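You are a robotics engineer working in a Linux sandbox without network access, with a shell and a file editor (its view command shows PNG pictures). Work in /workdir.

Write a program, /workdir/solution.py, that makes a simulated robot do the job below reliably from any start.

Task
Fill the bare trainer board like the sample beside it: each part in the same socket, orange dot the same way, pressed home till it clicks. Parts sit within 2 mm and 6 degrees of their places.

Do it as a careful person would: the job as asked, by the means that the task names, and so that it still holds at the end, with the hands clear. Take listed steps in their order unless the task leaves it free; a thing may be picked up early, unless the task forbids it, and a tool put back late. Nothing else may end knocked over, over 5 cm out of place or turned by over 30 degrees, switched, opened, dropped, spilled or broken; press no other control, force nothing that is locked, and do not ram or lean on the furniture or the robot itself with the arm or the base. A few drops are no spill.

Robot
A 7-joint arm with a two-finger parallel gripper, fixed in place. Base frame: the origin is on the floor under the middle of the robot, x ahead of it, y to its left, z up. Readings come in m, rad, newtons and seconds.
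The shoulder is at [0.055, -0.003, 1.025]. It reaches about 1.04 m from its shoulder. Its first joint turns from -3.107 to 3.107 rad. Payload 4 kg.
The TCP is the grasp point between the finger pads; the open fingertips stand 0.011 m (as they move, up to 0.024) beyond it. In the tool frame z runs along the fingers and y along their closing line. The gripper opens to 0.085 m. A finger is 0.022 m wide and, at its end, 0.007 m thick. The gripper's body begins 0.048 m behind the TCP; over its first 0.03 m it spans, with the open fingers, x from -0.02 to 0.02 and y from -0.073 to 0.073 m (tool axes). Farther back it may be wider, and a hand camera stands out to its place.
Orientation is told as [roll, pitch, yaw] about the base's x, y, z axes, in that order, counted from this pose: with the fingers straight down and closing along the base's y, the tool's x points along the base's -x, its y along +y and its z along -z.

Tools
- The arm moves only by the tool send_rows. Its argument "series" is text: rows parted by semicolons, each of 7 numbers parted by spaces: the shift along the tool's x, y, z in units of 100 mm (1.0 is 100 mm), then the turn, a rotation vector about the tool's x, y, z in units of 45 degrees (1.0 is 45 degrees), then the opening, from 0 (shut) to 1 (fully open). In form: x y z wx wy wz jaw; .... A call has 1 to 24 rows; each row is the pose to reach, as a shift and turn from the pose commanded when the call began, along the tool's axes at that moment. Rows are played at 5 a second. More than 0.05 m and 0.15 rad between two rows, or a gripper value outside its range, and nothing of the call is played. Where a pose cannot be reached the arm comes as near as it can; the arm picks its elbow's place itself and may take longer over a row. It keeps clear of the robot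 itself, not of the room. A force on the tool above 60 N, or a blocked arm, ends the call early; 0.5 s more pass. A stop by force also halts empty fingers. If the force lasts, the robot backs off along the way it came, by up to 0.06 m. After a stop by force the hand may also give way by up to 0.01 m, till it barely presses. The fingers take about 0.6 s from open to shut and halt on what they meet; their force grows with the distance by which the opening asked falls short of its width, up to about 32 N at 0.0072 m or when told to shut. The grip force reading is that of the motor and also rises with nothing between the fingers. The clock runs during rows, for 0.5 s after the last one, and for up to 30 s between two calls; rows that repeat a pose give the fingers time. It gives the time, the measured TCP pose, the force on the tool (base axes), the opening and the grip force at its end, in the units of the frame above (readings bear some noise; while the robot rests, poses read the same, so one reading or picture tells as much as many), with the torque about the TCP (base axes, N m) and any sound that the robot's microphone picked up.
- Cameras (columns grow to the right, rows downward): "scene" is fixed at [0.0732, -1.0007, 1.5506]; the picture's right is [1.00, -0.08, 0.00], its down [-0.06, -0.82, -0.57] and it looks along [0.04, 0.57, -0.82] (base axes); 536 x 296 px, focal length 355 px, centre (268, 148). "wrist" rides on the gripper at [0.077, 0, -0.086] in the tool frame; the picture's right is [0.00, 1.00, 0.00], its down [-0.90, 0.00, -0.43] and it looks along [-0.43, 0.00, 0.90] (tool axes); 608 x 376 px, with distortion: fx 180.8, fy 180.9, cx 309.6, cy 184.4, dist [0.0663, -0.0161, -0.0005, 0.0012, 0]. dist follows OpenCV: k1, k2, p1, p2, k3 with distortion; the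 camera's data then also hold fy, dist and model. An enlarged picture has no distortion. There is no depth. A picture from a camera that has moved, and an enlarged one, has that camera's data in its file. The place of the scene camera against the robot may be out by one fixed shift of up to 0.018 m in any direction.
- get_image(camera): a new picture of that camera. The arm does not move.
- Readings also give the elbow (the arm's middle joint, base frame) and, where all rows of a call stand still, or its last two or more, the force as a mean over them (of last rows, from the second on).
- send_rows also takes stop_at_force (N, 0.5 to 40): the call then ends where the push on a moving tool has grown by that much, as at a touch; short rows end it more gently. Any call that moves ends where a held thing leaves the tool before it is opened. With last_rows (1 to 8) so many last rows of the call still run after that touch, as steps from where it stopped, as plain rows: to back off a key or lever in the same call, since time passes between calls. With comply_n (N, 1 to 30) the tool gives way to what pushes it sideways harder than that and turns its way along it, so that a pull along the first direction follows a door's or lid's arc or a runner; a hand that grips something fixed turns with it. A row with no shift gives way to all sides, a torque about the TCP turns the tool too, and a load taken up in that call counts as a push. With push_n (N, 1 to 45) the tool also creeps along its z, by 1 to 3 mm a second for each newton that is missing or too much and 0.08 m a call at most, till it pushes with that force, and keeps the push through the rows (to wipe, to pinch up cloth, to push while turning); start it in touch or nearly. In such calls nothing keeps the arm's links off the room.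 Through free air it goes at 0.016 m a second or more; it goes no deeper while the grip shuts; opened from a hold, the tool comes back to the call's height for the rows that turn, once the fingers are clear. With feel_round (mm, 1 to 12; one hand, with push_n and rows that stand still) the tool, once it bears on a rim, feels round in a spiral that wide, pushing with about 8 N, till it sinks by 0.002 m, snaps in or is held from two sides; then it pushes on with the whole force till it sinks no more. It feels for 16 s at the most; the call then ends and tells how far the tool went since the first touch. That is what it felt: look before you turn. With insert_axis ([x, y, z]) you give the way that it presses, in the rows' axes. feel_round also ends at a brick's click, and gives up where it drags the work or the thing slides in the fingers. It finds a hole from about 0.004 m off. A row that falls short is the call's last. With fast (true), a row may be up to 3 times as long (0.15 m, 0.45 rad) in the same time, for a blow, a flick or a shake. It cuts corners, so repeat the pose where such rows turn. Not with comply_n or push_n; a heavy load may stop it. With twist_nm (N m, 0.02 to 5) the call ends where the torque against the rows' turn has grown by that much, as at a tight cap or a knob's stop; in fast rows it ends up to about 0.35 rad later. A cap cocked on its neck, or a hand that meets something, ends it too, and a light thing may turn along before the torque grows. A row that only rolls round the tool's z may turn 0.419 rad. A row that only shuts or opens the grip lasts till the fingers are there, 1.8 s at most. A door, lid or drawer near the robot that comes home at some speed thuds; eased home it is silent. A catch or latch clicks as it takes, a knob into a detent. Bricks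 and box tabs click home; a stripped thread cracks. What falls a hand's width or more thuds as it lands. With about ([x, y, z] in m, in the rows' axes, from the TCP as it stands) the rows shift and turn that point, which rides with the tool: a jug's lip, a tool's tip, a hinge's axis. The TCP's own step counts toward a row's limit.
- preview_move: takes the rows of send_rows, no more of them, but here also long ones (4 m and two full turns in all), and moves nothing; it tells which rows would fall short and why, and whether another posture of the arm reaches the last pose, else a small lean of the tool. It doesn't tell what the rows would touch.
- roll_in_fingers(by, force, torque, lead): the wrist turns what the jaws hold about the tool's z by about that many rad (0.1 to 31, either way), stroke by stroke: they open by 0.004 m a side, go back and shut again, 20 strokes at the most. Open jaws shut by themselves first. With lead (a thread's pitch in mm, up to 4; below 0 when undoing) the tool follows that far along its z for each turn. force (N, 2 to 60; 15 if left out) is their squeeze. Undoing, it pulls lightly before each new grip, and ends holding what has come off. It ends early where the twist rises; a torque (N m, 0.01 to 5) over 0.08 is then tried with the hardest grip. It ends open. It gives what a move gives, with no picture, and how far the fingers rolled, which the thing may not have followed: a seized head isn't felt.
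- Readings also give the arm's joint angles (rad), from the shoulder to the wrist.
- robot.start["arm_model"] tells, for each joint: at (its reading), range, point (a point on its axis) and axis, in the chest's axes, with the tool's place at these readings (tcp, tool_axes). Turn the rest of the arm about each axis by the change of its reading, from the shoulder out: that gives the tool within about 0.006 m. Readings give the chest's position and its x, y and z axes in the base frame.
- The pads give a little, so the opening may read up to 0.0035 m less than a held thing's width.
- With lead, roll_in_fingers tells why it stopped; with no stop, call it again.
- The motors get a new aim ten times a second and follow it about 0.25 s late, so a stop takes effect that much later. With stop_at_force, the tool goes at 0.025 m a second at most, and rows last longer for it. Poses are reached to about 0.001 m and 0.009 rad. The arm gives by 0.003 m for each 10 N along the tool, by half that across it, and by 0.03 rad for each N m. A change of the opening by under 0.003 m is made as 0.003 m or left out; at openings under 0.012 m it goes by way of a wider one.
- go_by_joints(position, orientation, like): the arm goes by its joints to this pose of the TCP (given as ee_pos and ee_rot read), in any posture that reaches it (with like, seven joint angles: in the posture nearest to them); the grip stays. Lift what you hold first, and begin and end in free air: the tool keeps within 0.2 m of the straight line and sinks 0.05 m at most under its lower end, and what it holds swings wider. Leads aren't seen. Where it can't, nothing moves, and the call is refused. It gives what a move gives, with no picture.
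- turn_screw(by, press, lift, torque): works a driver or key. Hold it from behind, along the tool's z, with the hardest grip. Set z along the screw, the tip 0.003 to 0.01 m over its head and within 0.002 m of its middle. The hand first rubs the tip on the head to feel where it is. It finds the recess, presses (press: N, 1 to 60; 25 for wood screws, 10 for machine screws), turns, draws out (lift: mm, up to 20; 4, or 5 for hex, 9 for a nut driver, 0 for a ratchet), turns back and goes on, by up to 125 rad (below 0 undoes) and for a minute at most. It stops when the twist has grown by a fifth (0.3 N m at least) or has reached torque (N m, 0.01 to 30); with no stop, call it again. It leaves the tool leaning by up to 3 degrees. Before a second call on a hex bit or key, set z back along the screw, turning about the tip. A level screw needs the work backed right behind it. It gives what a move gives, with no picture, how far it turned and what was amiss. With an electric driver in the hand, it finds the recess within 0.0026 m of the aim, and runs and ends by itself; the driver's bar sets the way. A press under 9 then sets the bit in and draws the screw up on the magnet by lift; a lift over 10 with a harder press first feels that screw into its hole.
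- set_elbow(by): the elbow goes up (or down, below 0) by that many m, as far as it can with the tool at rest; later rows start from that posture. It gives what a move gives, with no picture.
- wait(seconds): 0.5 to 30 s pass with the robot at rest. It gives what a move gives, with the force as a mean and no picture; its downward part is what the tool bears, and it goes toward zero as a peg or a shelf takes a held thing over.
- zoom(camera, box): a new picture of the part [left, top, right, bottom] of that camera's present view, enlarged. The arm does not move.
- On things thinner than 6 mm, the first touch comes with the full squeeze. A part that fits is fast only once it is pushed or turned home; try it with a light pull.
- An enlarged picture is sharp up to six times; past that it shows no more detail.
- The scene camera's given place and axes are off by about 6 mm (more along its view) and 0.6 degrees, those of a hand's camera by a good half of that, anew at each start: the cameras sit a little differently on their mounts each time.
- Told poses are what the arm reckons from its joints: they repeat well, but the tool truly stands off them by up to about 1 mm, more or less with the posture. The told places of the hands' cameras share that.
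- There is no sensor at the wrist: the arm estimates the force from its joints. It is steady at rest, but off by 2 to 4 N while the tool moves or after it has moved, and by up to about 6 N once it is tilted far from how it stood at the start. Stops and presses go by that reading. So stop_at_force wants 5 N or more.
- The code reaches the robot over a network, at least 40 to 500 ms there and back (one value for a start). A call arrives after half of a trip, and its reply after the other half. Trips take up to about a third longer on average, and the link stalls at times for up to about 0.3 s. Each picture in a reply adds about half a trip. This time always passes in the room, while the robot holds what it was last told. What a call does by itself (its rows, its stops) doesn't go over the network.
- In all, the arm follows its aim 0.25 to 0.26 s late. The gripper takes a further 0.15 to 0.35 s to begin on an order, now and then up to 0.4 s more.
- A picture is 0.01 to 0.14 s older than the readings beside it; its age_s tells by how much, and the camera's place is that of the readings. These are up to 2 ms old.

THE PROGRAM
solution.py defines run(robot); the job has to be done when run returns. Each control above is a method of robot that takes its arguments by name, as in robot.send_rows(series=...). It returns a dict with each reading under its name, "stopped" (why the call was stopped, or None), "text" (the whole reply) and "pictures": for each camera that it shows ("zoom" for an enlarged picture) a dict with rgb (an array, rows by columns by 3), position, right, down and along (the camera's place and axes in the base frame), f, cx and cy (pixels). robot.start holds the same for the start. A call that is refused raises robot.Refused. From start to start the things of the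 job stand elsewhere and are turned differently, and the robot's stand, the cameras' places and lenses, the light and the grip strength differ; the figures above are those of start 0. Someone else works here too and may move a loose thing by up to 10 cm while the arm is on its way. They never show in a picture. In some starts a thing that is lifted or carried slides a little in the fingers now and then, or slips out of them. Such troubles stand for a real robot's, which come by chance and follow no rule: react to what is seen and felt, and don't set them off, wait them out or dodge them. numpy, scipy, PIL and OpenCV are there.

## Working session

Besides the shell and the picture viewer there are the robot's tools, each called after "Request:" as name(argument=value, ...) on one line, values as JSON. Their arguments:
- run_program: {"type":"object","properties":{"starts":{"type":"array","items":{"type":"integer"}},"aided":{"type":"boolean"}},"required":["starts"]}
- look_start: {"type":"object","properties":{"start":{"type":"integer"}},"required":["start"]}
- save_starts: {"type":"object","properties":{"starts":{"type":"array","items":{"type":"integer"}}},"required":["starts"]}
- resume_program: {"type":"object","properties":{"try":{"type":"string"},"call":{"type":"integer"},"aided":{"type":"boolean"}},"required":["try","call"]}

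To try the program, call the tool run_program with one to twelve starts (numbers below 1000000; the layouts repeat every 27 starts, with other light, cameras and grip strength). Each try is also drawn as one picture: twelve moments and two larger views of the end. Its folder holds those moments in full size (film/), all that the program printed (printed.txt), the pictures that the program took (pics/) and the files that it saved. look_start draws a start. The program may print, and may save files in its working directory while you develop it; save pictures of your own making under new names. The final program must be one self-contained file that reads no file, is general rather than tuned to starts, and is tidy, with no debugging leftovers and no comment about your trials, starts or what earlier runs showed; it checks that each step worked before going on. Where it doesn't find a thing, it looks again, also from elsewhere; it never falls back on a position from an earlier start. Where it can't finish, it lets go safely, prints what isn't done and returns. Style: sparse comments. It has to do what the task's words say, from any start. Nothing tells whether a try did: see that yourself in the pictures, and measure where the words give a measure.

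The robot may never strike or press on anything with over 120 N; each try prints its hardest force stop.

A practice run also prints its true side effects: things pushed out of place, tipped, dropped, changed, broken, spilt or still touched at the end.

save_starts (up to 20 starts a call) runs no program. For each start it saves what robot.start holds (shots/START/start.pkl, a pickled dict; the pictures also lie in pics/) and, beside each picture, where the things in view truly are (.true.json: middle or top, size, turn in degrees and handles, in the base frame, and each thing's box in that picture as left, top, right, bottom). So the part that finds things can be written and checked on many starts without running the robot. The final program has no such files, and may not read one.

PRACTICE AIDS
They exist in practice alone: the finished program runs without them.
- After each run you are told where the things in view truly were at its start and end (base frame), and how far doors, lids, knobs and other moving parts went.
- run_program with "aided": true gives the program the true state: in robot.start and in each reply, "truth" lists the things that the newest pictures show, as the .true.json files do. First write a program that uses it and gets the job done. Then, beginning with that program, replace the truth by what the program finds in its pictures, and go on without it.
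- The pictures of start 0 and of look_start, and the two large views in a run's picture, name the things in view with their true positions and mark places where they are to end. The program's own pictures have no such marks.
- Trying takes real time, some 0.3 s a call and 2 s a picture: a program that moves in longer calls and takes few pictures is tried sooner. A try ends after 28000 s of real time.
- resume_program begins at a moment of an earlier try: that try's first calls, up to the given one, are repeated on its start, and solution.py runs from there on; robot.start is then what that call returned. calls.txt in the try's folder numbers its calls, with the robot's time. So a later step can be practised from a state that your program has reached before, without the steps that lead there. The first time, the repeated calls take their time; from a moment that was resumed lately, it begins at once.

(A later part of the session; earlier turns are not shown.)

View /workdir/runs/036_start24/film.png

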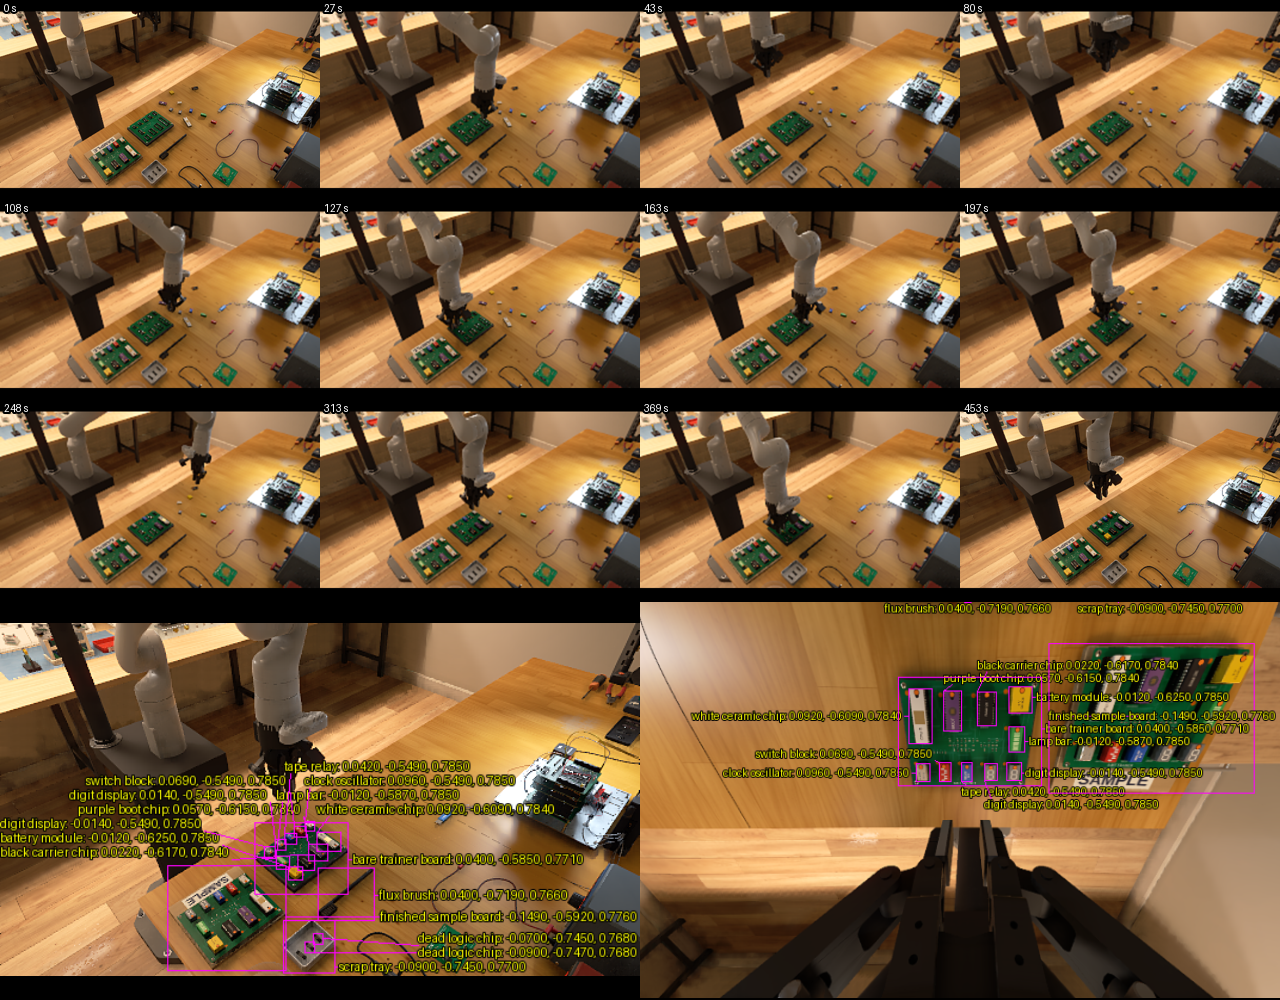

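```bash
cd /workdir/runs; ls 036_start24 036_start24/film; ls 036_start24/pics | tail -20; tail -5 036_start24/calls.txt; cat 036_start24/printed.txt; cat ../dev/t16.py
```

```text
036_start24:
calls.txt
film
film.png
pics
printed.txt
solution.py

036_start24/film:
00_0s.png
01_27s.png
02_43s.png
03_80s.png
04_108s.png
05_127s.png
06_163s.png
07_197s.png
08_248s.png
09_313s.png
10_369s.png
11_453s.png
349_zoom.json
349_zoom.png
353_zoom.json
353_zoom.png
356_zoom.json
356_zoom.png
364_zoom.json
364_zoom.png
366_zoom.json
366_zoom.png
367_zoom.json
367_zoom.png
368_zoom.json
368_zoom.png
369_zoom.json
369_zoom.png
370_zoom.json
370_zoom.png
371_zoom.json
371_zoom.png
329 451.1 s zoom
330 451.3 s zoom
331 451.6 s zoom
332 451.8 s zoom
333 453.2 s send_rows
Trying again: the battery module has moved
Done: all parts are in place and have clicked home.
import json,glob,sys,cv2,numpy as np,os
r,t0,t1=sys.argv[1],float(sys.argv[2]),float(sys.argv[3]); os.chdir('/workdir/runs/'+r)
calls=[l.split() for l in open('calls.txt')]
z=[c for c in calls if c[-1] in('zoom','get_image')]
fs=sorted(glob.glob('pics/*.json'))[-len(z):]
ims=[]
for c,f in zip(z,fs):
    if t0<=float(c[1])<=t1:
        im=cv2.resize(cv2.imread(f[:-4]+'png'),(304,188),interpolation=cv2.INTER_AREA); cv2.putText(im,'%s %ss'%tuple(c[:2]),(3,14),0,0.5,(0,255,255),1); ims.append(im)
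ims=ims[::int(sys.argv[4]) if len(sys.argv)>4 else 1]
cols=5; ims+=[ims[0]*0]*(-len(ims)%cols)
cv2.imwrite('/tmp/m.png',np.vstack([np.hstack(ims[i:i+cols]) for i in range(0,len(ims),cols)]))
```

```bash
cd /workdir; sed -n 520,1040p solution.py
```

```text
    def misses(pose):
        return tree.query(view.onto(pose(marks), plane.p[2]))

    trials = [guess.nudged([x * MM, y * MM, 0, 0, 0, flip + a * DEG]) for flip in (0, np.pi)
              for a in (-3, 0, 3) for x in range(-8, 9, 2) for y in range(-8, 9, 2)]
    board = max(trials, key=lambda pose: np.exp(-(misses(pose)[0] / (2.5 * MM)) ** 2).sum())
    for tolerance in (4 * MM, 2 * MM, 1 * MM):
        distance, nearest = misses(board)
        good = distance < tolerance
        if good.sum() < len(SOCKETS) - 2:
            return None
        step = least_squares(
            lambda s: (view.onto(board.nudged(np.r_[s[:3], 0, 0, s[3]])(marks[good]), plane.p[2])
                       - dots[nearest[good]]).ravel(), np.zeros(4), loss="soft_l1", f_scale=0.2 * MM).x
        board = board.nudged(np.r_[step[:3], 0, 0, step[3]])
    distance, nearest = misses(board)
    layout = {}
    for (i, kind, place), miss, j in zip(options, distance, nearest):
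        pose = board @ place
        mark = pose(dot_of(kind))
        pose = pose.shifted(view.onto(dots[j], mark[2]) - mark)
        colour = body_colour(view, kind, pose)
        if miss < 1.2 * MM and colour is not None:
            gap = colour_gap(colour, kind.colour)
            if gap < layout.get(i, (np.inf,))[0]:
                layout[i] = (gap, Part(Face(view, kind, pose), place))
    return (board, [layout[i][1] for i in range(len(SOCKETS))]) if len(layout) == len(SOCKETS) else None


def body(kind):
    """The corners of a part without its pins."""
    levels = ((kind.face, 0.0), (kind.width, 4.0), (kind.width, kind.height - PIN / MM))
    return np.array([[a * w / 2, b * kind.length / 2, -z] for a in (-1, 1) for b in (-1, 1) for w, z in levels]) * MM


def filling(kind, count):
    """Points spread evenly through a part's body."""
    cells = (np.array(list(np.ndindex(count, count, count))) + 0.5) / count
    return (cells - [0.5, 0.5, 1.0]) * body_size(kind)


def body_size(kind):
    return np.array([kind.width * MM, kind.length * MM, kind.height * MM - PIN])


def socket_top(board, socket, step=1.0):
    return rectangle(board @ level(socket_centre(socket)), np.array([socket.rows + 1, socket.pins]) * PITCH, step)


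def block(top, depth):
    return np.vstack([top, top - UP * depth])


class Evidence:
    """How far each pixel of a view speaks for a certain part, or for the known things behind it."""

    def __init__(self, view, centre, size, face, board, others, fixtures):
        self.view, self.plan = view, Plan(view, level(centre), size, 0.5 * MM)
        plan = self.plan
        rgb = plan.blur(cv2.morphologyEx(plan.rgb, cv2.MORPH_OPEN, np.ones((4, 4))), 0.3 * MM)
        top = board.shifted(UP * (BOARD_TOP - SOCKET_TOP))
        solid = self.shade([block(rectangle(top, BOARD_SIZE + 0.002), BOARD_TOP)])
        green = self.shade([rectangle(top, BOARD_SIZE - 0.006)])
        sockets = self.shade([block(socket_top(board, socket), SOCKET_TOP - BOARD_TOP) for socket in SOCKETS])
        old = np.zeros(plan.seen.shape, np.uint8)
        for pixel in self.pixels(fixtures[np.abs(fixtures - centre).max(1) < size]):
            cv2.circle(old, (int(pixel[0]), int(pixel[1])), 10, 1, -1)
        old = (old > 0) & ~solid
        parts = [self.shade([part.pose(body(part.kind))]) for part in others]
        taken = np.any([sockets, old, ~plan.seen, *parts], axis=0)
        areas = [(~solid, ~solid & ~taken), (green, green & ~taken), (solid & ~green, solid & ~green & ~taken)]
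        behind = [(area, np.median(rgb[pure], axis=0)) for area, pure in areas if pure.sum() > 40]
        behind += [(sockets, BLACK)] + [(area, c) for area, part in zip(parts, others) for c in part.face.colours]
        other = np.full(plan.seen.shape, 1.0)
        for area, colour in behind:
            area = cv2.dilate(area.astype(np.uint8), np.ones((7, 7))) > 0
            other[area] = np.minimum(other[area], colour_gap(rgb[area], colour))
        own = np.min([colour_gap(rgb, colour) for colour in face.colours], axis=0)
        most = np.clip((1.15 - own) / 0.3, 0, 1) * ~old
        self.body = (np.clip((other - np.minimum(own, 0.6)) / 0.25, -1, most) * plan.seen).astype(np.float32)
        gap = colour_gap(plan.rgb, face.dot_colour)
        self.dot = np.clip((np.minimum(own, other).clip(0.2, 0.6) - gap) / 0.2, -0.3, 1) * plan.seen
        self.dot = plan.blur(self.dot.astype(np.float32), 0.5 * MM)

    def pixels(self, points):
        plan = self.plan
        return (self.view.onto(points, plan.pose.p[2]) - plan.pose.p)[..., :2] / plan.step + plan.half

    def shade(self, solids):
        mask = np.zeros(self.plan.seen.shape, np.uint8)
        for points in solids:
            cv2.fillConvexPoly(mask, cv2.convexHull((self.pixels(points) * 8).astype(np.int32)), 1, shift=3)
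        return mask > 0

    def at(self, image, points):
        return cv2.remap(image, self.pixels(points).astype(np.float32), None, cv2.INTER_LINEAR)

    def for_body(self, points):
        return self.body[self.shade([points])].sum() * (self.plan.step / MM) ** 2

    def for_dot(self, part):
        sight = self.view.camera.p - part.dot
        facing = part.pose.R[:, 2] @ sight / np.linalg.norm(sight)
        return np.clip(3 * facing - 0.3, 0, 1) * self.at(self.dot, part.dot[None, None])[0, 0]

    def for_outline(self, part):
        """How much of the part's silhouette is borne out, less what spills over it."""
        inside = self.shade([part.pose(body(part.kind))])
        near, far = (cv2.dilate(inside.astype(np.uint8), np.ones((n, n))) > 0 for n in (13, 25))
        return self.body[inside].mean() - 2 * self.body[far & ~near].clip(0).mean() if inside.any() else 0.0


def likely_spots(evidence, centre, reach, bench):
    """Points at which most views show a lump of the part's colour, the likeliest first."""
    span = np.arange(-reach, reach, 2 * MM)
    grid = np.stack(np.meshgrid(centre[0] + span, centre[1] + span, bench + np.arange(5, 42, 3) * MM), -1)
    grid = grid.reshape(len(span), -1, 3)
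    votes = np.sort([e.at(e.plan.blur(e.body, 3 * MM), grid) for e in evidence], axis=0)[:-1].mean(0).ravel()
    grid, spots = grid.reshape(-1, 3), []
    while votes.max() > 0.3 and len(spots) < 3:
        spots.append(grid[votes.argmax()])
        votes[np.linalg.norm((grid - spots[-1])[:, :2], axis=1) < 0.025] = 0.0
    return spots


def fit_stray(evidence, lost, spot, bench):
    """The pose of a lost part that lies any way up near a spot."""
    face, kind, random = lost.face, lost.kind, np.random.default_rng(0)
    to_top = level(UP * body_size(kind)[2] / 2)
    corners = to_top(body(kind))

    def merit(pose, with_dot):
        total = np.mean([e.for_body(pose(corners)) for e in evidence])
        total -= 20 * max(0.0, bench - pose(corners)[:, 2].min()) / MM
        if with_dot:
            total += 40 * np.mean([e.for_dot(Part(face, pose @ to_top)) for e in evidence])
        return total

    def climb(pose, stride, steps, with_dot=False):
        best = merit(pose, with_dot)
        for scale in np.geomspace(stride, stride / 5, steps):
            step = random.normal(size=6) * (random.random(6) < 0.5) * scale
            trial = Pose(pose.p + step[:3], cv2.Rodrigues(step[3:] / 0.012)[0] @ pose.R)
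            value = merit(trial, with_dot)
            if value >= best:
                best, pose = value, trial
        return best, pose

    starts = [Pose(spot, turn_z(yaw * DEG) @ turn([pitch * DEG, 0, 0]) @ turn([0, roll * DEG, 0]))
              for yaw in range(0, 180, 30) for pitch in (0, -40, 40, 90) for roll in (0, 90)]
    rough = sorted((climb(pose, 4 * MM, 60) for pose in starts), key=lambda fit: -fit[0])[:5]
    box = max((climb(pose, 2 * MM, 250) for _, pose in rough), key=lambda fit: fit[0])[1]
    twins = [Pose(box.p, box.R @ turn_z(flip) @ turn([0, roll * DEG, 0]))
             for flip in (0, np.pi) for roll in range(0, 360, 90)]

    def credit(fit):
        """A top that faces up must show its dot; one that faces sideways likely does so as it was left."""
        part = Part(face, fit[1] @ to_top)
        if part.pose.tilt < 45 * DEG:
            sightings = sum(find_own_dot(e.view, part, 4 * MM) is not None for e in evidence)
            return fit[0] + (20 if sightings > 1 else -60)
        return fit[0] + 15 * part.pose.R[:2, 2] @ lost.pose.R[:2, 2]

    return Part(face, max((climb(pose, 1.2 * MM, 250, True) for pose in twins), key=credit)[1] @ to_top)


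class Hand:
    """The arm, the gripper and the wrist camera."""

    def __init__(self, robot):
        self.robot = robot
        self.latched = 0
        self.loaded = False
        self.slipped_at = None
        self.take(robot.start)
        self.pose = self.measured
        self.jaw = min(1.0, self.gap / FULL_OPENING)
        self.lens = robot.start["pictures"]["wrist"]
        self.shoulder = np.array(robot.start["chest position"]) + [*robot.start["arm_model"]["point"][0][:2], 0.0]
        self.fix = np.zeros(6)

    def take(self, reply):
        self.measured = Pose(np.array(reply["ee_pos"]),
                             Rotation.from_euler("xyz", reply["ee_rot"]).as_matrix() @ DOWN)
        self.gap = reply["finger_gap"]
        self.force = np.array(reply["ft_force"])
        self.joints = reply["joint angles"]
        self.stopped = reply.get("stopped")
        self.listen(reply)

    def listen(self, reply):
        """Keep count of the parts that have clicked home and not popped out again."""
        heard = str(reply.get("heard"))
        self.latched += heard.count("snap") + heard.count("click") - heard.count("pop")
        return reply

    def rows(self, poses, opening=None, pressing=False, **options):
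        """Play rows through these poses; self.pose stays the origin of the next call."""
        if opening is not None:
            self.jaw = float(np.clip(opening / FULL_OPENING, 0, 1))
        lines = []
        for pose in poses:
            step = self.pose.inverse() @ pose
            numbers = [*step.p * 10, *Rotation.from_matrix(step.R).as_rotvec() / (45 * DEG), self.jaw]
            lines.append(" ".join("%.5f" % n for n in numbers))
        self.take(self.robot.send_rows(series="; ".join(lines), **options))
        if self.loaded and self.gap < EMPTY_GAP:
            self.slipped_at = self.measured if self.stopped else self.pose
            self.loaded, self.stopped = False, "the part slipped out"
        miss = poses[-1].inverse() @ self.measured
        if not pressing and (np.linalg.norm(miss.p) > 0.012 or Rotation.from_matrix(miss.R).magnitude() > 0.05):
            self.stopped = self.stopped or "it fell short"
        self.pose = self.measured if self.stopped else poses[-1]
        return self.stopped

    def roll(self, pose):
        """How far the wrist is from the middle of its range."""
        return wrap(pose.yaw - np.pi - heading(pose.p - self.shoulder))

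    def within_roll(self, pose):
        roll = self.roll(pose)
        return Pose(pose.p, turn_z(np.clip(roll, -ROLL_LIMIT, ROLL_LIMIT) - roll) @ pose.R)

    def reaches(self, pose):
        return np.linalg.norm(pose.p - WRIST_TO_TCP * pose.R[:, 2] - self.shoulder) <= ARM_SPAN

    def can(self, pose):
        return self.reaches(pose) and abs(self.roll(pose)) <= ROLL_LIMIT

    def leaned(self, pose):
        """The pose, leaned outward as far as the arm's span asks."""
        out = at_height(pose.p - self.shoulder, 0.0)
        across = np.cross(out, UP) / np.linalg.norm(out)
        for _ in range(120):
            if self.reaches(pose):
                break
            pose = Pose(pose.p, turn(across * 0.5 * DEG) @ pose.R)
        return pose

    def path(self, goal, stride):
        start = self.pose
        swing = wrap(heading(goal.p - self.shoulder) - heading(start.p - self.shoulder))
        spin = self.roll(goal) - self.roll(start) + swing
        lean = Rotation.from_matrix(goal.R @ (turn_z(spin) @ start.R).T).as_rotvec()
        n = int(max(np.linalg.norm(goal.p - start.p) / stride, (abs(spin) + np.linalg.norm(lean)) / 0.12)) + 1
        return [Pose(start.p + (goal.p - start.p) * t, turn(lean * t) @ turn_z(spin * t) @ start.R)
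                for t in np.arange(1, n + 1) / n]

    def move(self, goal, opening=None, stride=0.035, **options):
        """Go straight to the goal; tells why the arm stopped short, if it did."""
        poses = self.path(goal, stride) + [goal]
        for first in range(0, len(poses), 24):
            stopped = self.rows(poses[first:first + 24], opening, **options)
            if stopped and "left the tool" in stopped and not self.loaded:
                # A slip that is already noted is no reason to stop.
                return self.move(goal, opening, stride, **options)
            if stopped:
                return stopped
        return None

    def go(self, goal, opening=None, stride=0.035, **options):
        """Move through free air."""
        stopped = self.move(goal, opening, stride, **options)
        if stopped:
            raise Trouble(f"the arm was stopped: {stopped}")

    def straighten(self):
        """Undo a strong lean and what it does to the arm's posture, which would cost reach and roll."""
        upright_pose = self.leaned(Pose(self.pose.p, upright(self.pose.yaw)))
        if upright_pose.tilt - self.pose.tilt > 15 * DEG:
            self.move(upright_pose)
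        if max(abs(self.joints[2]), abs(self.joints[4])) > 1.3 or self.joints[5] < 0:
            start = self.robot.start
            self.move(self.leaned(Pose(at_height(self.pose.p, start["ee_pos"][2]), upright(self.pose.yaw))))
            self.take(self.robot.go_by_joints(position=start["ee_pos"], orientation=start["ee_rot"],
                                              like=start["joint angles"]))
            self.pose = self.measured
        elif abs(self.joints[2]) > 0.6:
            self.take(self.robot.set_elbow(by=0.3))
            self.pose = self.measured

    def grip(self, opening):
        self.rows([self.pose] * 4, opening)

    def look(self, points=None, grain=0.0):
        """A view of the points, in as many enlarged pictures as a pixel of that size asks."""
        if points is None:
            pictures = [self.listen(self.robot.get_image(camera="wrist"))["pictures"]["wrist"]]
        else:
            pictures = [self.listen(self.robot.zoom(camera="wrist", box=box))["pictures"]["zoom"]
                        for box in self.tiles(points, grain)]
        view = View(pictures, self.fix)
        self.pose = view.tool
        return view

    def tiles(self, points, grain):
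        local = (self.pose @ CAMERA_MOUNT).nudged(self.fix).inverse()(points)
        full = np.array(self.lens["rgb"].shape[1::-1], float)
        uv = np.clip(to_pixels(self.lens, local), 0, full)
        low, span = uv.min(0), np.ptp(uv, axis=0) + 1
        zoom = np.clip(np.linalg.norm(local.mean(0)) / self.lens["f"] / grain, 1.2, 6.0)
        count = np.ceil(span / (0.88 * full / zoom) - 0.1).clip(1).astype(int)
        size = full * np.clip((span / count / (0.86 * full)).max(), 1 / 6, 0.85)
        for cell in np.ndindex(*count):
            middle = np.clip(low + (np.array(cell) + 0.5) * span / count, size / 2, full - size / 2)
            yield [int(round(v)) for v in (*(middle - size / 2), *(middle + size / 2))]

    def viewpoint(self, target, yaw, height):
        """The tool's pose from which the camera, this high, sees all round the target."""
        R = upright(yaw)
        pose = Pose(target + (UP + 0.18 * R[:, 0]) * height - R @ CAMERA_MOUNT.p, R)
        return self.leaned(self.within_roll(pose))


Grasp = namedtuple("Grasp", "cost way held width opening socket")
NO_GRASP = Grasp(np.inf, *[None] * 5)

MOST_TRIES = 14
CLICK_TRAVEL = 0.8 * MM
CARRY = 0.040
CLEAR = 0.046
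# Rounds of the search for parts: (radius, turn of the camera, shift of the grid).
SEARCHES = [(0.2, 0.0, 0.5), (0.36, 35 * DEG, 0.0), (0.55, -40 * DEG, 0.5)]
TILE = np.array([0.22, 0.28])
CLUTTER_HEIGHT = 0.014


def unrest(R):
    """How far a part that is turned like this is from standing, and from lying flat on any face."""
    return np.arccos(np.clip(R[2, 2], -1, 1)) + 0.3 * np.arccos(min(1.0, np.abs(R[2]).max()))


def best_lean(held, limit):
    """The lean of the tool that brings a held part nearest to upright, and how the part is then turned."""
    leans = np.arange(LEAN_BACK, limit + 0.5 * DEG, DEG)
    return min(((lean, upright(0.0, lean) @ held) for lean in leans), key=lambda option: unrest(option[1]))


class Job:
    def __init__(self, robot):
        self.robot = robot
        self.hand = Hand(robot)
        self.bench = USUAL_BENCH
        self.board = self.sample = None
        self.layout = []
        self.empty = list(range(len(SOCKETS)))
        self.parts = []
        self.places = []
        self.fixtures = np.zeros((0, 3))
        self.lost = []
        self.hemmed_in = []
        self.held = self.rest = None
        self.tries = Counter()

    # Looking

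    def facing(self, point):
        return heading(point - self.hand.shoulder) + np.pi

    def in_range(self, point):
        """The nearest place that the camera can be brought over."""
        out = at_height(point - self.hand.shoulder, 0.0)
        return point + out * (np.clip(np.linalg.norm(out), 0.35, 0.88) / np.linalg.norm(out) - 1)

    def rise(self):
        lack = self.bench + CLEAR + TIP - self.hand.pose.p[2]
        if lack > 2 * MM:
            self.hand.go(self.hand.pose.shifted(UP * lack))
        self.hand.straighten()

    def look_at(self, area, size, height, grain, yaw):
        self.rise()
        self.hand.move(self.hand.viewpoint(area.p, yaw, height))
        return self.hand.look(rectangle(area, size), grain) if grain else self.hand.look()

    def green_boards(self):
        """Guesses at the boards' poses, from one look after another."""
        scene = View([self.robot.start["pictures"]["scene"]])
        z = self.bench + BOARD_TOP
        middle = scene.onto(scene.camera.p + scene.camera.R[:, 2], z)
        spots = [pose.p for pose in find_green_boards(scene, middle, 1.4, z)][:2]
        ahead = heading((spots + [middle])[0] - self.hand.shoulder)
        spots += [at_height(self.hand.shoulder, z) + turn_z(ahead + a * DEG) @ [0.56, 0, 0] for a in (0, -30, 30)]
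        if self.board is not None:
            spots.insert(0, at_height(self.board.p, z))
        for spot in spots:
            view = self.look_at(level(spot), None, 0.33, None, self.facing(spot))
            for pose in find_green_boards(view, spot, 0.8, z)[:3]:
                yield pose.shifted(UP * (SOCKET_TOP - BOARD_TOP))

    def outline_in(self, view, guess):
        found = find_green_boards(view, guess.p, 0.3, self.bench + BOARD_TOP)
        return found[0].shifted(UP * (SOCKET_TOP - BOARD_TOP)) if found else guess

    def square_to(self, board):
        """The tool's yaw that is square to the board and nearest to the middle of the wrist's range."""
        return min(board.yaw + np.array([90, -90]) * DEG, key=lambda yaw: abs(wrap(yaw - self.facing(board.p))))

    # Setting up

    def find_board(self):
        if not any(self.calibrate(guess) for guess in self.green_boards()):
            raise Trouble("the bare board was not found")

    def calibrate(self, guess):
        """Find the bare board's pose and the camera's mount; tells whether this is the bare board."""
        sightings, yaw = [], self.square_to(guess)
        for turned in (-90, 0, 90):
            view = self.look_at(guess, BOARD_SIZE + 0.012, 0.17, 0.3 * MM, yaw + turned * DEG)
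            if sightings:
                locks = [lock_on_holes(view, guess, SOCKETS, 0.016, np.arange(-1, 1.1, 0.5) * DEG,
                                       np.arange(0.97, 1.031, 0.01))]
            else:
                locks = [lock_on_holes(view, self.outline_in(view, guess) @ level([0, 0, 0], flip), SOCKETS, 0.009,
                                       np.arange(-2.5, 2.6, 0.5) * DEG, np.arange(0.92, 1.081, 0.01))
                         for flip in (0, np.pi)]
            pose, score = max(locks, key=lambda lock: lock[1])
            pose, holes, bearings = fit_board(view, pose, SOCKETS, np.repeat([0.005, 0.02], 3))
            if score < 0.1 or len(holes) < 100:
                return False
            guess = guess if sightings else level(pose.p, pose.yaw)
            sightings.append((view.told, holes, bearings))
        fix, board, wobble = solve_mount(sightings, guess)
        if wobble > 1.2 * MM:
            return False
        self.hand.fix, self.board = fix, board
        self.touch_board(sightings[0][0])
        return True

    def touch_board(self, camera):
        """Turning about the vertical leaves the height open, so feel the top of the longest socket."""
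        hand = self.hand
        top = self.board(socket_centre(max(SOCKETS, key=lambda socket: socket.pins)))
        touch = Pose(top + UP * TIP, upright(self.square_to(self.board) + np.pi / 2))
        hand.go(touch.shifted(UP * 0.04), 0.0)
        hand.go(touch.shifted(UP * 0.02))
        if not hand.move(touch.shifted(-UP * 0.02), stride=0.0018, stop_at_force=6):
            raise Trouble("the board was not felt where it was seen")
        error = UP * (hand.look().tool.p[2] - touch.p[2])
        self.board = self.board.shifted(error)
        self.bench = self.board.p[2] - SOCKET_TOP
        hand.fix[:3] += camera.R.T @ error

    def study_sample(self):
        for guess in self.green_boards():
            if np.linalg.norm(guess.p - self.board.p) < 0.06:
                continue
            for turned in (0, 40, -40):
                view = self.look_at(guess.shifted(UP * 0.005), BOARD_SIZE + 0.012, 0.18, 0.2 * MM,
                                    self.square_to(guess) + turned * DEG)
                found = read_sample(view, self.outline_in(view, guess))
                if found:
                    self.sample, self.layout = found
                    return
        raise Trouble("the sample could not be read")

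    def note_fixtures(self):
        """Learn what lies round the work area, so that none of it is later taken for a fallen part."""
        points = [rectangle(self.sample.shifted(UP * 0.01), BOARD_SIZE + 0.02, 5 * MM)]
        for centre in self.cover(self.board.p, 0.11):
            view = self.look_at(level(centre, self.facing(centre)), 0.36, 0.36, 0.8 * MM, self.facing(centre))
            points.append(self.clutter(view, centre, 0.34, self.parts))
        points = np.vstack(points)
        self.fixtures = points[~covers(self.board, BOARD_SIZE + 0.025, points)]

    # Finding parts

    def wanted(self):
        return Counter(self.layout[i].kind for i in self.empty)

    def missing(self):
        return self.wanted() - Counter(part.kind for part in self.parts)

    def seat(self, socket):
        return Part(self.layout[socket].face, self.board @ self.layout[socket].pose)

    def filled(self):
        return [socket for socket in range(len(self.layout)) if socket not in self.empty]

    def known_parts(self):
        return self.parts + self.hemmed_in + [self.seat(socket) for socket in self.filled()]

    def scan(self, view, centre, size):
        """Note the upright parts that a view shows on the bench."""
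        boards = [self.board, self.sample]
        faces = {self.layout[i].kind: self.layout[i].face for i in self.empty}.values()
        seated = np.array([board(part.dot) for board in boards for part in self.layout])
        dots = [dot for dot in find_dots(view, level(at_height(centre, self.bench + 0.0125)), size)
                if not any(covers(board, BOARD_SIZE, dot) for board in boards)
                and np.linalg.norm(view.onto(seated, dot[2]) - dot, axis=1).min() > 4 * MM]
        found = recognise(view, dots, faces, self.bench)
        for part in found:
            self.parts = [known for known in self.parts if not part.overlaps(known)] + [part]
            self.places.append(part.pose.p)
            self.fixtures = self.fixtures[~covers(part.pose, body_size(part.kind)[:2] + 0.024, self.fixtures)]
        return found

    def survey(self):
        """Search the bench tile by tile, first on the side away from the sample."""
        away = self.board.p - self.sample.p
        start = at_height(self.board.p + 0.16 * away / np.linalg.norm(away), self.bench + 0.01)
        for radius, turned, shift in SEARCHES:
            grid = level(start, self.square_to(self.board) + turned)
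            spots = [grid([*(np.array(cell) - 3 + shift) * TILE, 0.0]) for cell in np.ndindex(7, 7)]
            spots = [spot for spot in spots if np.linalg.norm(spot - start) < radius]
            spots = [self.in_range(spot) for spot in spots if np.linalg.norm(self.in_range(spot) - spot) < 0.1]
            while spots and self.missing():
                spot = spots.pop(int(np.argmin([np.linalg.norm(s - self.hand.pose.p) for s in spots])))
                self.scan(self.look_at(Pose(spot, grid.R), TILE + 0.02, 0.27, 0.42 * MM, grid.yaw), spot, 0.42)
            if self.parts:
                return

    def locate(self, part):
        """Look again where a part lay, then all round that place: (the part, what lies round it)."""
        self.parts.remove(part)
        spot = part.pose.p
        for size, height, grain, turned in ((0.09, 0.16, 0.3 * MM, 0.0), (0.25, 0.26, 0.42 * MM, 40 * DEG)):
            yaw = self.facing(spot) + turned
            view = self.look_at(level(spot, yaw), size, height, grain, yaw)
            found = [p for p in self.scan(view, spot, 1.5 * size) if p.kind == part.kind]
```

```bash
cd /workdir; sed -n 1040,1540p solution.py
```

```text
            found = [p for p in self.scan(view, spot, 1.5 * size) if p.kind == part.kind]
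            if found:
                part = min(found, key=lambda p: np.linalg.norm(p.pose.p - spot))
                return part, self.clutter(view, part.pose.p, 0.12, [part])
        self.lost.append(part)
        raise Trouble(f"the {part.kind.name} is no longer where it was")

    def clutter(self, view, centre, size, parts):
        """Points on whatever lies on the bench besides these parts."""
        plan, mask = find_clutter(view, at_height(centre, self.bench), size, [self.board, self.sample])
        for part in parts:
            erase(plan, mask, view, part, 3 * MM)
        return plan.points(3 * np.argwhere(mask[::3, ::3])[:, ::-1]) + UP * CLUTTER_HEIGHT

    def evidence(self, face, spot, size, height, grain):
        """Look at a place from four sides."""
        spot, found = at_height(spot, self.bench + 0.015), []
        outward = -turn_z(self.facing(spot))[:, 0]
        for side, out in ((90, 1), (90, -1), (-90, -1), (-90, 1)):
            tool = Pose(spot + 0.07 * out * outward + UP * height, upright(self.facing(spot) + side * DEG))
            self.rise()
            self.hand.move(self.hand.leaned(tool), 0.0)
            view = self.hand.look(rectangle(level(spot), size), grain)
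            found.append(Evidence(view, spot, size + 0.025, face, self.board, self.known_parts(), self.fixtures))
        return found

    def cover(self, first, spacing):
        """Places from which to see the board and everywhere that parts have lain, the nearest first."""
        tiles = [first]
        for point in np.vstack([rectangle(self.board, BOARD_SIZE), *self.places]):
            if min(np.linalg.norm((point - tile)[:2]) for tile in tiles) > spacing:
                tiles.append(point)
        return sorted(tiles, key=lambda tile: np.linalg.norm(tile - first))

    def standing(self, face, evidence):
        """A part not yet known, of which most views agree that it stands on the bench face up."""
        plan = evidence[0].plan
        plane = level(at_height(plan.pose.p, self.bench + face.kind.height * MM))
        seen = [part for e in evidence
                for part in recognise(e.view, find_dots(e.view, plane, 2 * plan.half * plan.step), [face], self.bench)
                if not any(part.overlaps(known) for known in self.known_parts())]
        return next((part for part in seen
                     if sum(np.linalg.norm(part.pose.p - other.pose.p) < 2.5 * MM for other in seen) > 2), None)

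    def examine(self, lost, spot):
        """The lost part, if a close look bears out that it lies at this spot."""
        close = self.evidence(lost.face, spot, 0.075, 0.08, 0.3 * MM)
        fits = (fit_stray(close, lost, near, self.bench) for near in likely_spots(close, spot, 0.016, self.bench)[:1])
        return self.standing(lost.face, close) or next(
            (part for part in fits if np.mean([e.for_outline(part) for e in close]) > 0.17), None)

    def hunt(self, lost):
        """Find a part that may lie any way up, first round where it was lost, then all over the work area."""
        for tile in self.cover(lost.centre, 0.08):
            wide = self.evidence(lost.face, tile, 0.17, 0.15, 0.45 * MM)
            part = self.standing(lost.face, wide)
            for spot in likely_spots(wide, tile, 0.08, self.bench):
                part = part or self.examine(lost, spot)
            if part:
                return part
        return None

    # Taking parts

    def obstacles(self, own=None):
        """Points on the boards and on the known parts."""
        points = [rectangle(self.board.shifted(UP * (BOARD_TOP - SOCKET_TOP)), BOARD_SIZE, 3 * MM),
                  rectangle(self.sample.shifted(UP * 0.01), BOARD_SIZE + 0.01, 5 * MM)]
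        points += [socket_top(self.board, SOCKETS[socket], 3 * MM) for socket in self.empty]
        points += [rectangle(part.pose @ level(-UP * depth * MM), body_size(part.kind)[:2], 3 * MM)
                   for part in self.known_parts() if part is not own for depth in (0, part.kind.height)]
        return np.vstack(points)

    def tool_for(self, part, quarter, width, offset, lean):
        """The tool's pose at which the fingers hold a part, their lowest corner just above its pins."""
        yaw = part.pose.yaw + quarter * np.pi / 2
        R = upright(yaw, lean)
        corner = FINGER_WIDTH / 2 * np.sin(lean)
        tip = part.pose.p + (offset + corner) * upright(yaw)[:, 0] + UP * (corner + 1 * MM - body_size(part.kind)[2])
        return Pose(tip - fingertip(width) * R[:, 2], R)

    def choose_grasp(self, part, obstacles):
        """The best way to take a part: clear of its neighbours, within reach and fit for its socket."""
        hand, kind = self.hand, part.kind
        socket = next(i for i in self.empty if self.layout[i].kind == kind)
        options = []
        for quarter in range(4):
            width = (kind.width if quarter % 2 else kind.length) * MM
            lean = next((a for a in np.arange(0, 50, 2) * DEG
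                         if hand.reaches(self.tool_for(part, quarter, width, 0.0, a).shifted(UP * CLEAR))), None)
            if lean is None:
                continue
            along, across = ((obstacles - part.pose.p) @ upright(part.pose.yaw + quarter * np.pi / 2))[:, :2].T
            for offset in np.array([0, -4, 4, -8, 8]) * MM:
                tool = self.tool_for(part, quarter, width, offset, lean)
                if abs(hand.roll(tool)) > ROLL_LIMIT:
                    continue
                held = tool.inverse() @ part.pose
                direct = lean <= 30 * DEG and hand.can((self.seat(socket).pose @ held.inverse()).shifted(UP * 0.03))
                for play in (5 * MM, 2.5 * MM):
                    room = np.maximum(np.abs(along - offset) - FINGER_WIDTH / 2 - 0.008 * np.tan(lean),
                                      np.abs(across) - width / 2 - play - FINGER_THICKNESS).min()
                    cost = (2.5 * (quarter % 2 == 0) + abs(offset) / (3 * MM) + 2 * (play < 4 * MM) + lean / (8 * DEG)
                            + 5 * (not direct) + 3 * max(0.0, 2.5 - room / MM) + 2 * self.tries[kind, quarter])
                    options.append(Grasp(cost, quarter, held, width, width + 2 * play, socket if direct else None))
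        return min(options, key=lambda grasp: grasp.cost, default=NO_GRASP)

    def pinches(self, part):
        """The tool's turns that close on two opposite faces of a part, whichever way up it lies."""
        for axis, width in enumerate(np.array([part.kind.width, part.kind.length, part.kind.height]) * MM):
            for sign in (1, -1):
                line = sign * part.pose.R[:, axis]
                leans = [a for a in np.array([-25, -12, 0, 15, 30, 45]) * DEG if abs(line[2]) < 0.75
                         and self.hand.can(Pose(part.centre + UP * 0.07, upright(heading(line) - np.pi / 2, a)))]
                for lean in [a for a in leans if a <= 0] or leans[:1]:
                    yield (axis, sign), width, lean, upright(heading(line) - np.pi / 2, lean)

    def choose_pinch(self, part):
        """The best way to take a part that has fallen: with a good bite, and so that it can be turned up."""
        ground = rectangle(level(at_height(part.centre, self.bench)), 0.1, 3 * MM)
        points = np.vstack([self.obstacles(), self.fixtures, ground])
        points = points[np.linalg.norm(points - part.centre, axis=1) < 0.14]
        inner, options = part.pose(filling(part.kind, 7)), []
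        for way, width, lean, R in self.pinches(part):
            span = np.ptp(part.pose(outline(part.kind)) @ R[:, 1])
            rest = unrest(best_lean(R.T @ part.pose.R, LEAN_FORWARD)[1])
            for offset, play in product(np.array([0, -3, 3, -6, 6, -10, 10]) * MM, np.array([5, 3, 1.8]) * MM):
                opening = min(span + 2 * play, FULL_OPENING)
                deepest = Pose(part.centre + offset * R[:, 0] + (3 * MM - fingertip(width)) * R[:, 2], R)
                tool = next((tool for tool in (deepest.shifted(UP * lift * MM) for lift in range(14))
                             if hand_clearance(tool, width, opening, points) > 1.2 * MM), None)
                if tool is None:
                    continue
                x, _, z = tool.inverse()(inner).T
                share = np.mean((np.abs(x) < FINGER_WIDTH / 2) & (z < fingertip(width)))
                bite = share * body_size(part.kind).prod() / width / MM ** 2
                cost = (max(0.0, 60 - bite) / 5 + rest / (15 * DEG) + (span - width) / (2 * MM) + abs(lean) / (25 * DEG)
                        + abs(offset) / (5 * MM) + (5 - play / MM) + (0.5, 0.0, 3.0)[way[0]]
                        + 3 * self.tries[part.kind, way])
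                if bite > 12:
                    options.append(Grasp(cost, way, tool.inverse() @ part.pose, width, opening, None))
        return min(options, key=lambda grasp: grasp.cost, default=NO_GRASP)

    def hover(self, part, grasp):
        tool = part.pose @ grasp.held.inverse()
        self.rise()
        self.hand.go(Pose(at_height(tool.p, self.bench + CLEAR + TIP), tool.R), grasp.opening)
        return tool

    def aim(self, part):
        """Take a close look at an upright part from just above it."""
        view = self.hand.look(part.pose(outline(part.kind, 0.008)), 0.1 * MM)
        dot = find_own_dot(view, part, 5 * MM)
        if dot is not None:
            part.pose = part.face.search(view, dot, part.pose.yaw + np.arange(-6, 7, 2) * DEG)[1]
        if part.face.likeness(view, part.pose) < 0.2:
            raise Trouble(f"the {part.kind.name} has moved")

    def close_on(self, part, grasp, squeeze):
        hand, tool = self.hand, part.pose @ grasp.held.inverse()
        self.tries[part.kind, grasp.way] += 1
        hand.go(tool.shifted(UP * 0.016))
        hand.go(tool, stride=0.003, stop_at_force=10)
        hand.grip(squeeze)
        if not grasp.width - 4.5 * MM < hand.gap < grasp.opening - 3 * MM:
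            hand.grip(grasp.opening)
            raise Trouble(f"the fingers did not close on the {part.kind.name}")
        self.tries[part.kind, grasp.way] -= 1
        self.held, self.rest, hand.loaded = Part(part.face, grasp.held), tool, True

    def pick(self, part, grasp):
        hand = self.hand
        hand.go(self.hover(part, grasp).shifted(UP * 0.022))
        self.aim(part)
        self.close_on(part, grasp, 0.0)
        self.parts.remove(part)
        self.follow(part.pose.p[2])
        hand.go(hand.pose.shifted(UP * CARRY))

    def in_hand(self):
        return Part(self.held.face, self.hand.pose @ self.held.pose)

    def follow(self, top=None):
        """See where the part's dot sits in the fingers now; top is the part's height, if that is known."""
        view = self.hand.look(self.in_hand().pose(outline(self.held.kind, 0.006)), 0.1 * MM)
        if top is not None:
            self.shift_held(UP * (top - self.in_hand().pose.p[2]))
        dot = find_own_dot(view, self.in_hand(), 8 * MM)
        if dot is not None:
            self.shift_held(dot - self.in_hand().dot)

    def shift_held(self, step):
        self.held.pose = self.held.pose.shifted(self.hand.pose.R.T @ step)

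    # Putting parts down

    def free_spots(self, own):
        """Bare places between the board and where parts have lain, and the things round them."""
        ground = Delaunay(np.vstack([rectangle(self.board, BOARD_SIZE), *self.places])[:, :2])
        centre = at_height(np.mean([*self.places, own.centre], axis=0), self.bench)
        yaw = self.facing(centre)
        view = self.look_at(level(centre, yaw), 0.3, 0.3, 0.9 * MM, yaw)
        things = np.vstack([self.clutter(view, centre, 0.3, [own]), self.obstacles(own)])
        spots = rectangle(level(centre, yaw), 0.22, 0.012)
        room = np.minimum(cKDTree(things[:, :2]).query(spots[:, :2])[0], 0.05)
        far = np.maximum(np.linalg.norm((spots - self.hand.shoulder)[:, :2], axis=1) - 0.6, 0.0)
        cost = 0.5 * far - room + 0.03 * np.linalg.norm(spots - own.centre, axis=1)
        cost += ground.find_simplex(spots[:, :2]) < 0
        return [(cost[i], spots[i]) for i in np.argsort(cost)[:24]], things

    def plan_rest(self, part, grasp):
        """The tool's pose at which the part can be put on a bare place, as near to upright as the hand can lean."""
        spots, things = self.free_spots(part)
        fingers = rectangle(level(UP * fingertip(grasp.width)), FINGER_WIDTH)
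        solid = np.vstack([grasp.held(outline(part.kind)), fingers])
        options = []
        for limit in (LEAN_FORWARD, 45 * DEG, 30 * DEG):
            lean, ends = best_lean(grasp.held.R, limit)
            # A lean across the arm's plane keeps the wrist from straightening.
            for (cost, spot), side in product(spots, np.array([-70, -50, 50, 70]) * DEG):
                R = upright(self.facing(spot) + side, lean)
                middle = R @ Part(part.face, grasp.held).centre
                tool = Pose(spot - at_height(middle, (solid @ R[2]).min()), R)
                if self.hand.can(tool.shifted(UP * CLEAR)):
                    room = hand_clearance(tool, 0.0, grasp.width + 0.012, things)
                    options.append((cost / 0.005 + unrest(ends) / (10 * DEG) + max(0.0, 6 - room / MM), tool))
        if not options:
            raise Trouble(f"there is no place to put the {part.kind.name} down")
        return min(options, key=lambda option: option[0])[1]

    def set_down(self, tool):
        hand = self.hand
        swing = np.linalg.norm(self.held.pose(outline(self.held.kind))[:, ::2], axis=1).max()
        height = max(self.bench + CARRY + swing, hand.pose.p[2])
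        hand.go(Pose(at_height(hand.pose.p, height), hand.pose.R), 0.0)
        hand.go(Pose(at_height(tool.p, height), tool.R), stride=0.02)
        hand.go(tool.shifted(UP * 0.014))
        hand.move(tool.shifted(-UP * 0.002), stride=0.002, stop_at_force=6)
        part = self.let_go(0.012)
        if part.pose.tilt < 2 * DEG:
            self.parts.append(Part(part.face, level(at_height(part.pose.p, self.bench + part.kind.height * MM),
                                                    part.pose.yaw)))
        else:
            self.lost.append(part)

    def let_go(self, wider):
        part, self.held, self.hand.loaded = self.in_hand(), None, False
        self.hand.grip(max(self.hand.gap, 0.01) + wider)
        return part

    # Fitting parts

    def track_board(self, view, guess, socket, reach, turns):
        """Update the board's pose on the holes in view; tells whether this socket is seen bare."""
        sockets = [SOCKETS[i] for i in self.empty]
        lock = lock_on_holes(view, guess, sockets, reach, turns, [1.0])[0]

        def support(board):
            seats = [Part(self.layout[i].face, board @ self.layout[i].pose) for i in self.filled()]
            dots = sum(find_own_dot(view, seat, PITCH / 2) is not None for seat in seats)
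            holes = len(sight_holes(view, board, sockets, 0.8 * MM)[0])
            return 5 * dots + holes - 2 * np.linalg.norm(board.p - guess.p) / PITCH

        # A row of holes fits nearly as well whole pitches off.
        pitches = round(reach / PITCH)
        board = max((lock @ level([0.0, n * PITCH, 0.0]) for n in range(-pitches, pitches + 1)), key=support)
        board = fit_board(view, board, sockets, np.array([2e-3, 2e-3, 1e-6, 1e-6, 1e-6, 2e-3]))[0]
        if board is None or len(sight_holes(view, board, [SOCKETS[socket]], 0.5 * MM)[0]) < 1.5 * SOCKETS[socket].pins:
            return False
        self.board = board
        return True

    def find_board_again(self, socket):
        yaw = self.square_to(self.board)
        guess = self.outline_in(self.look_at(self.board, None, 0.3, None, yaw), self.board)
        guess = level(guess.p, min(guess.yaw + np.array([0, np.pi]), key=lambda a: abs(wrap(a - self.board.yaw))))
        view = self.look_at(guess, BOARD_SIZE + 0.012, 0.18, 0.2 * MM, self.square_to(guess))
        return self.track_board(view, guess, socket, 0.008, np.arange(-3, 3.1, 0.5) * DEG)

    def has_clicked(self):
        """Whether one more part has clicked home; lifting it would take the board along."""
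        return self.hand.latched > len(self.filled())

    def goal(self, socket):
        return self.seat(socket).pose @ self.held.pose.inverse()

    def approach(self, socket):
        """Bring the held part over its socket, stopping short of it to see that it is bare."""
        hand, over = self.hand, UP * (CARRY + PIN - SOCKET_TOP)
        ahead = at_height(self.goal(socket).R[:, 0], 0.0)
        ahead /= np.linalg.norm(ahead)
        short = ahead * np.ptp(self.seat(socket).pose(outline(self.held.kind)) @ ahead)
        hand.go(self.goal(socket).shifted(over - short), stride=0.02)
        view = hand.look(rectangle(self.board @ level(socket_centre(SOCKETS[socket])), 0.07), 0.25 * MM)
        if not (self.track_board(view, self.board, socket, 0.003, [0.0]) or self.find_board_again(socket)):
            raise Trouble(f"the socket of the {self.held.kind.name} is not clear")
        hand.go(self.goal(socket).shifted(over), stride=0.02)

    def enter(self, socket):
        """Lower the pins into the socket. An early touch tells that the part has slid down in the fingers."""
        hand = self.hand
        for _ in range(4):
            hand.go(self.goal(socket).shifted(UP * 0.008))
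            self.follow()
            goal = self.goal(socket)
            hand.go(goal.shifted(UP * 0.005))
            hand.go(goal.shifted(-UP * 0.0015), stride=0.002)
            early = hand.measured.p[2] - goal.p[2] - CLICK_TRAVEL
            if early < 0.9 * MM or self.has_clicked():
                return
            sight = self.in_hand().dot - (hand.pose @ CAMERA_MOUNT).p
            self.shift_held(sight * early / -sight[2])
        raise Trouble(f"the {self.held.kind.name} does not enter its socket")

    def press(self, limit):
        """Push straight down till there is a click, the force is at its limit or the fingers slide."""
        hand = self.hand
        latched, start = hand.latched, Pose(at_height(hand.pose.p, hand.measured.p[2]), hand.pose.R)
        for depth in np.arange(9, 31, 3) * MM:
            deeper = start.shifted(-UP * depth)
            hand.rows(hand.path(deeper, 0.002) + [deeper] * 2, pressing=True)
            slid = start.p[2] - hand.measured.p[2] > 0.003
            if hand.latched > latched or hand.stopped or hand.force[2] > limit or slid:
                break
        # A little of the push stays on, so that the hand never draws the part out again.
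        hand.move(Pose(at_height(start.p, hand.measured.p[2] - 0.003), start.R), stride=0.004, pressing=True)

    def insert(self, socket):
        self.approach(socket)
        self.enter(socket)
        if not self.has_clicked():
            self.press(28.0)
        part = self.let_go(0.007)
        self.lost.append(part)
        self.hand.go(self.hand.pose.shifted(UP * 0.035))
        if not (self.is_seated(socket) or self.has_clicked()):
            raise Trouble(f"the {part.kind.name} is not in its socket")
        self.lost.remove(part)
        self.accept(socket)

    def accept(self, socket):
        clicked = self.has_clicked()
        self.empty.remove(socket)
        self.tries[self.layout[socket].kind] = 0
        if not clicked:
            self.press_top(socket)

    def press_top(self, socket):
        """Press a part home with the shut fingertips."""
        hand = self.hand
        goal = Pose(self.seat(socket).pose.p + UP * TIP, upright(self.square_to(self.board)))
        self.rise()
        hand.go(goal.shifted(UP * 0.025), 0.0)
        hand.grip(0.0)
        hand.go(goal.shifted(UP * 0.006))
        hand.move(goal.shifted(-UP * 0.002), stride=0.002)
        self.press(38.0)
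        hand.go(goal.shifted(UP * 0.03))

    def is_seated(self, socket):
        """Whether the part's dot is seen in its place, from here or else from another side."""
        seat = self.seat(socket)
        view = self.hand.look(seat.pose(outline(seat.kind, 0.006)), 0.1 * MM)
        for side in (60, -60, None):
            if find_own_dot(view, seat, 1.5 * MM) is not None:
                return True
            if side:
                view = self.look_at(level(seat.dot), 0.03, 0.14, 0.15 * MM, self.facing(seat.dot) + side * DEG)
        return False

    # The whole job

    def fit(self, part):
        self.tries[part.kind] += 1
        part, clutter = self.locate(part)
        grasp = self.choose_grasp(part, np.vstack([self.obstacles(part), clutter]))
        if grasp is NO_GRASP:
            raise Trouble(f"the {part.kind.name} is out of reach")
        rest = self.plan_rest(part, grasp) if grasp.socket is None else None
        self.pick(part, grasp)
        if rest is None:
            self.insert(grasp.socket)
        else:
            self.set_down(rest)

    def retrieve(self, lost):
        """Find a fallen part and, unless it stands on the bench, put it there nearer to upright."""
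        self.tries[lost.kind] += 1
        part = self.hunt(lost)
        self.lost.remove(lost)
        if part is None:
            self.tries[lost.kind] += MOST_TRIES // 2
            raise Trouble(f"the {lost.kind.name} was not found")
        if part.pose.tilt < 12 * DEG and part.pose.p[2] < self.bench + (part.kind.height + 3) * MM:
            self.parts.append(part)
            return
        for socket in self.empty:
            seat = self.seat(socket)
            if seat.kind == part.kind and np.linalg.norm(seat.centre - part.centre) < 6 * MM:
                if self.has_clicked() or self.is_seated(socket):
                    self.accept(socket)
                    return
        grasp = self.choose_pinch(part)
        if grasp is NO_GRASP:
            self.hemmed_in.append(part)
            raise Trouble(f"the fingers cannot get at the {part.kind.name}")
        self.lost.append(part)
        rest = self.plan_rest(part, grasp)
        self.hover(part, grasp)
        self.close_on(part, grasp, grasp.width - 0.008)
        self.lost.remove(part)
        self.set_down(rest)

    def free_hand(self):
        """Put back a part that is still held, or note where it is left."""
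        if self.held is None:
            return
        if not self.hand.loaded:
            self.lost.append(Part(self.held.face, self.hand.slipped_at @ self.held.pose))
            self.held = None
        elif self.has_clicked() and covers(self.board, BOARD_SIZE, self.hand.pose.p):
            self.lost.append(self.let_go(0.007))
        else:
            self.set_down(self.rest)

    def open_kinds(self):
        return [kind for kind in self.wanted() if self.tries[kind] < MOST_TRIES]

    def step(self):
        """Deal with a fallen part first, then with the part that is easiest to take, then search."""
        self.lost = [part for part in self.lost if part.kind in self.wanted()]
        parts = [part for part in self.parts if part.kind in self.open_kinds()]
        lost = [part for part in self.lost if part.kind in self.missing()
                and self.tries[part.kind] < (MOST_TRIES // 2 if parts else MOST_TRIES)]
        if lost:
            self.retrieve(lost[-1])
        elif parts:
            self.fit(min(parts, key=lambda p: self.choose_grasp(p, self.obstacles(p)).cost + self.tries[p.kind]))
        elif self.hemmed_in:
            self.tries[self.hemmed_in[0].kind] += 2
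            self.lost.append(self.hemmed_in.pop(0))
        else:
            self.survey()
            if not any(part.kind in self.open_kinds() for part in self.parts):
                self.tries.update(self.open_kinds() * 3)
                self.lost = [Part(self.layout[socket].face, self.board) for socket in self.empty]

    def fill(self):
        for _ in range(MOST_TRIES * len(SOCKETS)):
            try:
                self.free_hand()
                if not self.open_kinds():
                    return
                self.step()
            except (Trouble, self.robot.Refused) as trouble:
                print("Trying again:", trouble)

    def inspect(self):
        """Look over the filled sockets, and press on their parts while a click is still owed."""
        view = self.look_at(self.board, BOARD_SIZE + 0.012, 0.18, 0.2 * MM, self.square_to(self.board))
        for socket in self.filled():
            if find_own_dot(view, self.seat(socket), 1.5 * MM) is None and not self.is_seated(socket):
                self.empty.append(socket)
        for socket in self.filled():
            if self.hand.latched < len(self.filled()):
                self.press_top(socket)

    def withdraw(self):
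        """Let go of what is still held, on the bench if that can be done, and lift the hand clear."""
        if not self.attempt(self.free_hand):
            self.let_go(0.012)
        self.hand.move(self.hand.leaned(Pose(at_height(self.hand.pose.p, self.bench + 0.16), self.hand.pose.R)))

    def attempt(self, stage):
        for _ in range(3):
            try:
                stage()
                return True
            except Exception as trouble:
                print("Trying again:", trouble)
        return False

    def report(self):
        if not self.layout:
            print("Not done: no part was fitted.")
        elif self.empty:
            print("Not done: not in place:", ", ".join(self.layout[socket].kind.name for socket in self.empty))
        elif self.hand.latched < len(SOCKETS):
            print("Not done: all parts are in place, but not every one was heard to click.")
        else:
            print("Done: all parts are in place and have clicked home.")


def run(robot):
    job = Job(robot)
    for stage in (job.find_board, job.study_sample, job.survey, job.note_fixtures, job.fill, job.inspect, job.fill):
        if not job.attempt(stage):
            break
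    job.attempt(job.withdraw)
    job.report()
```

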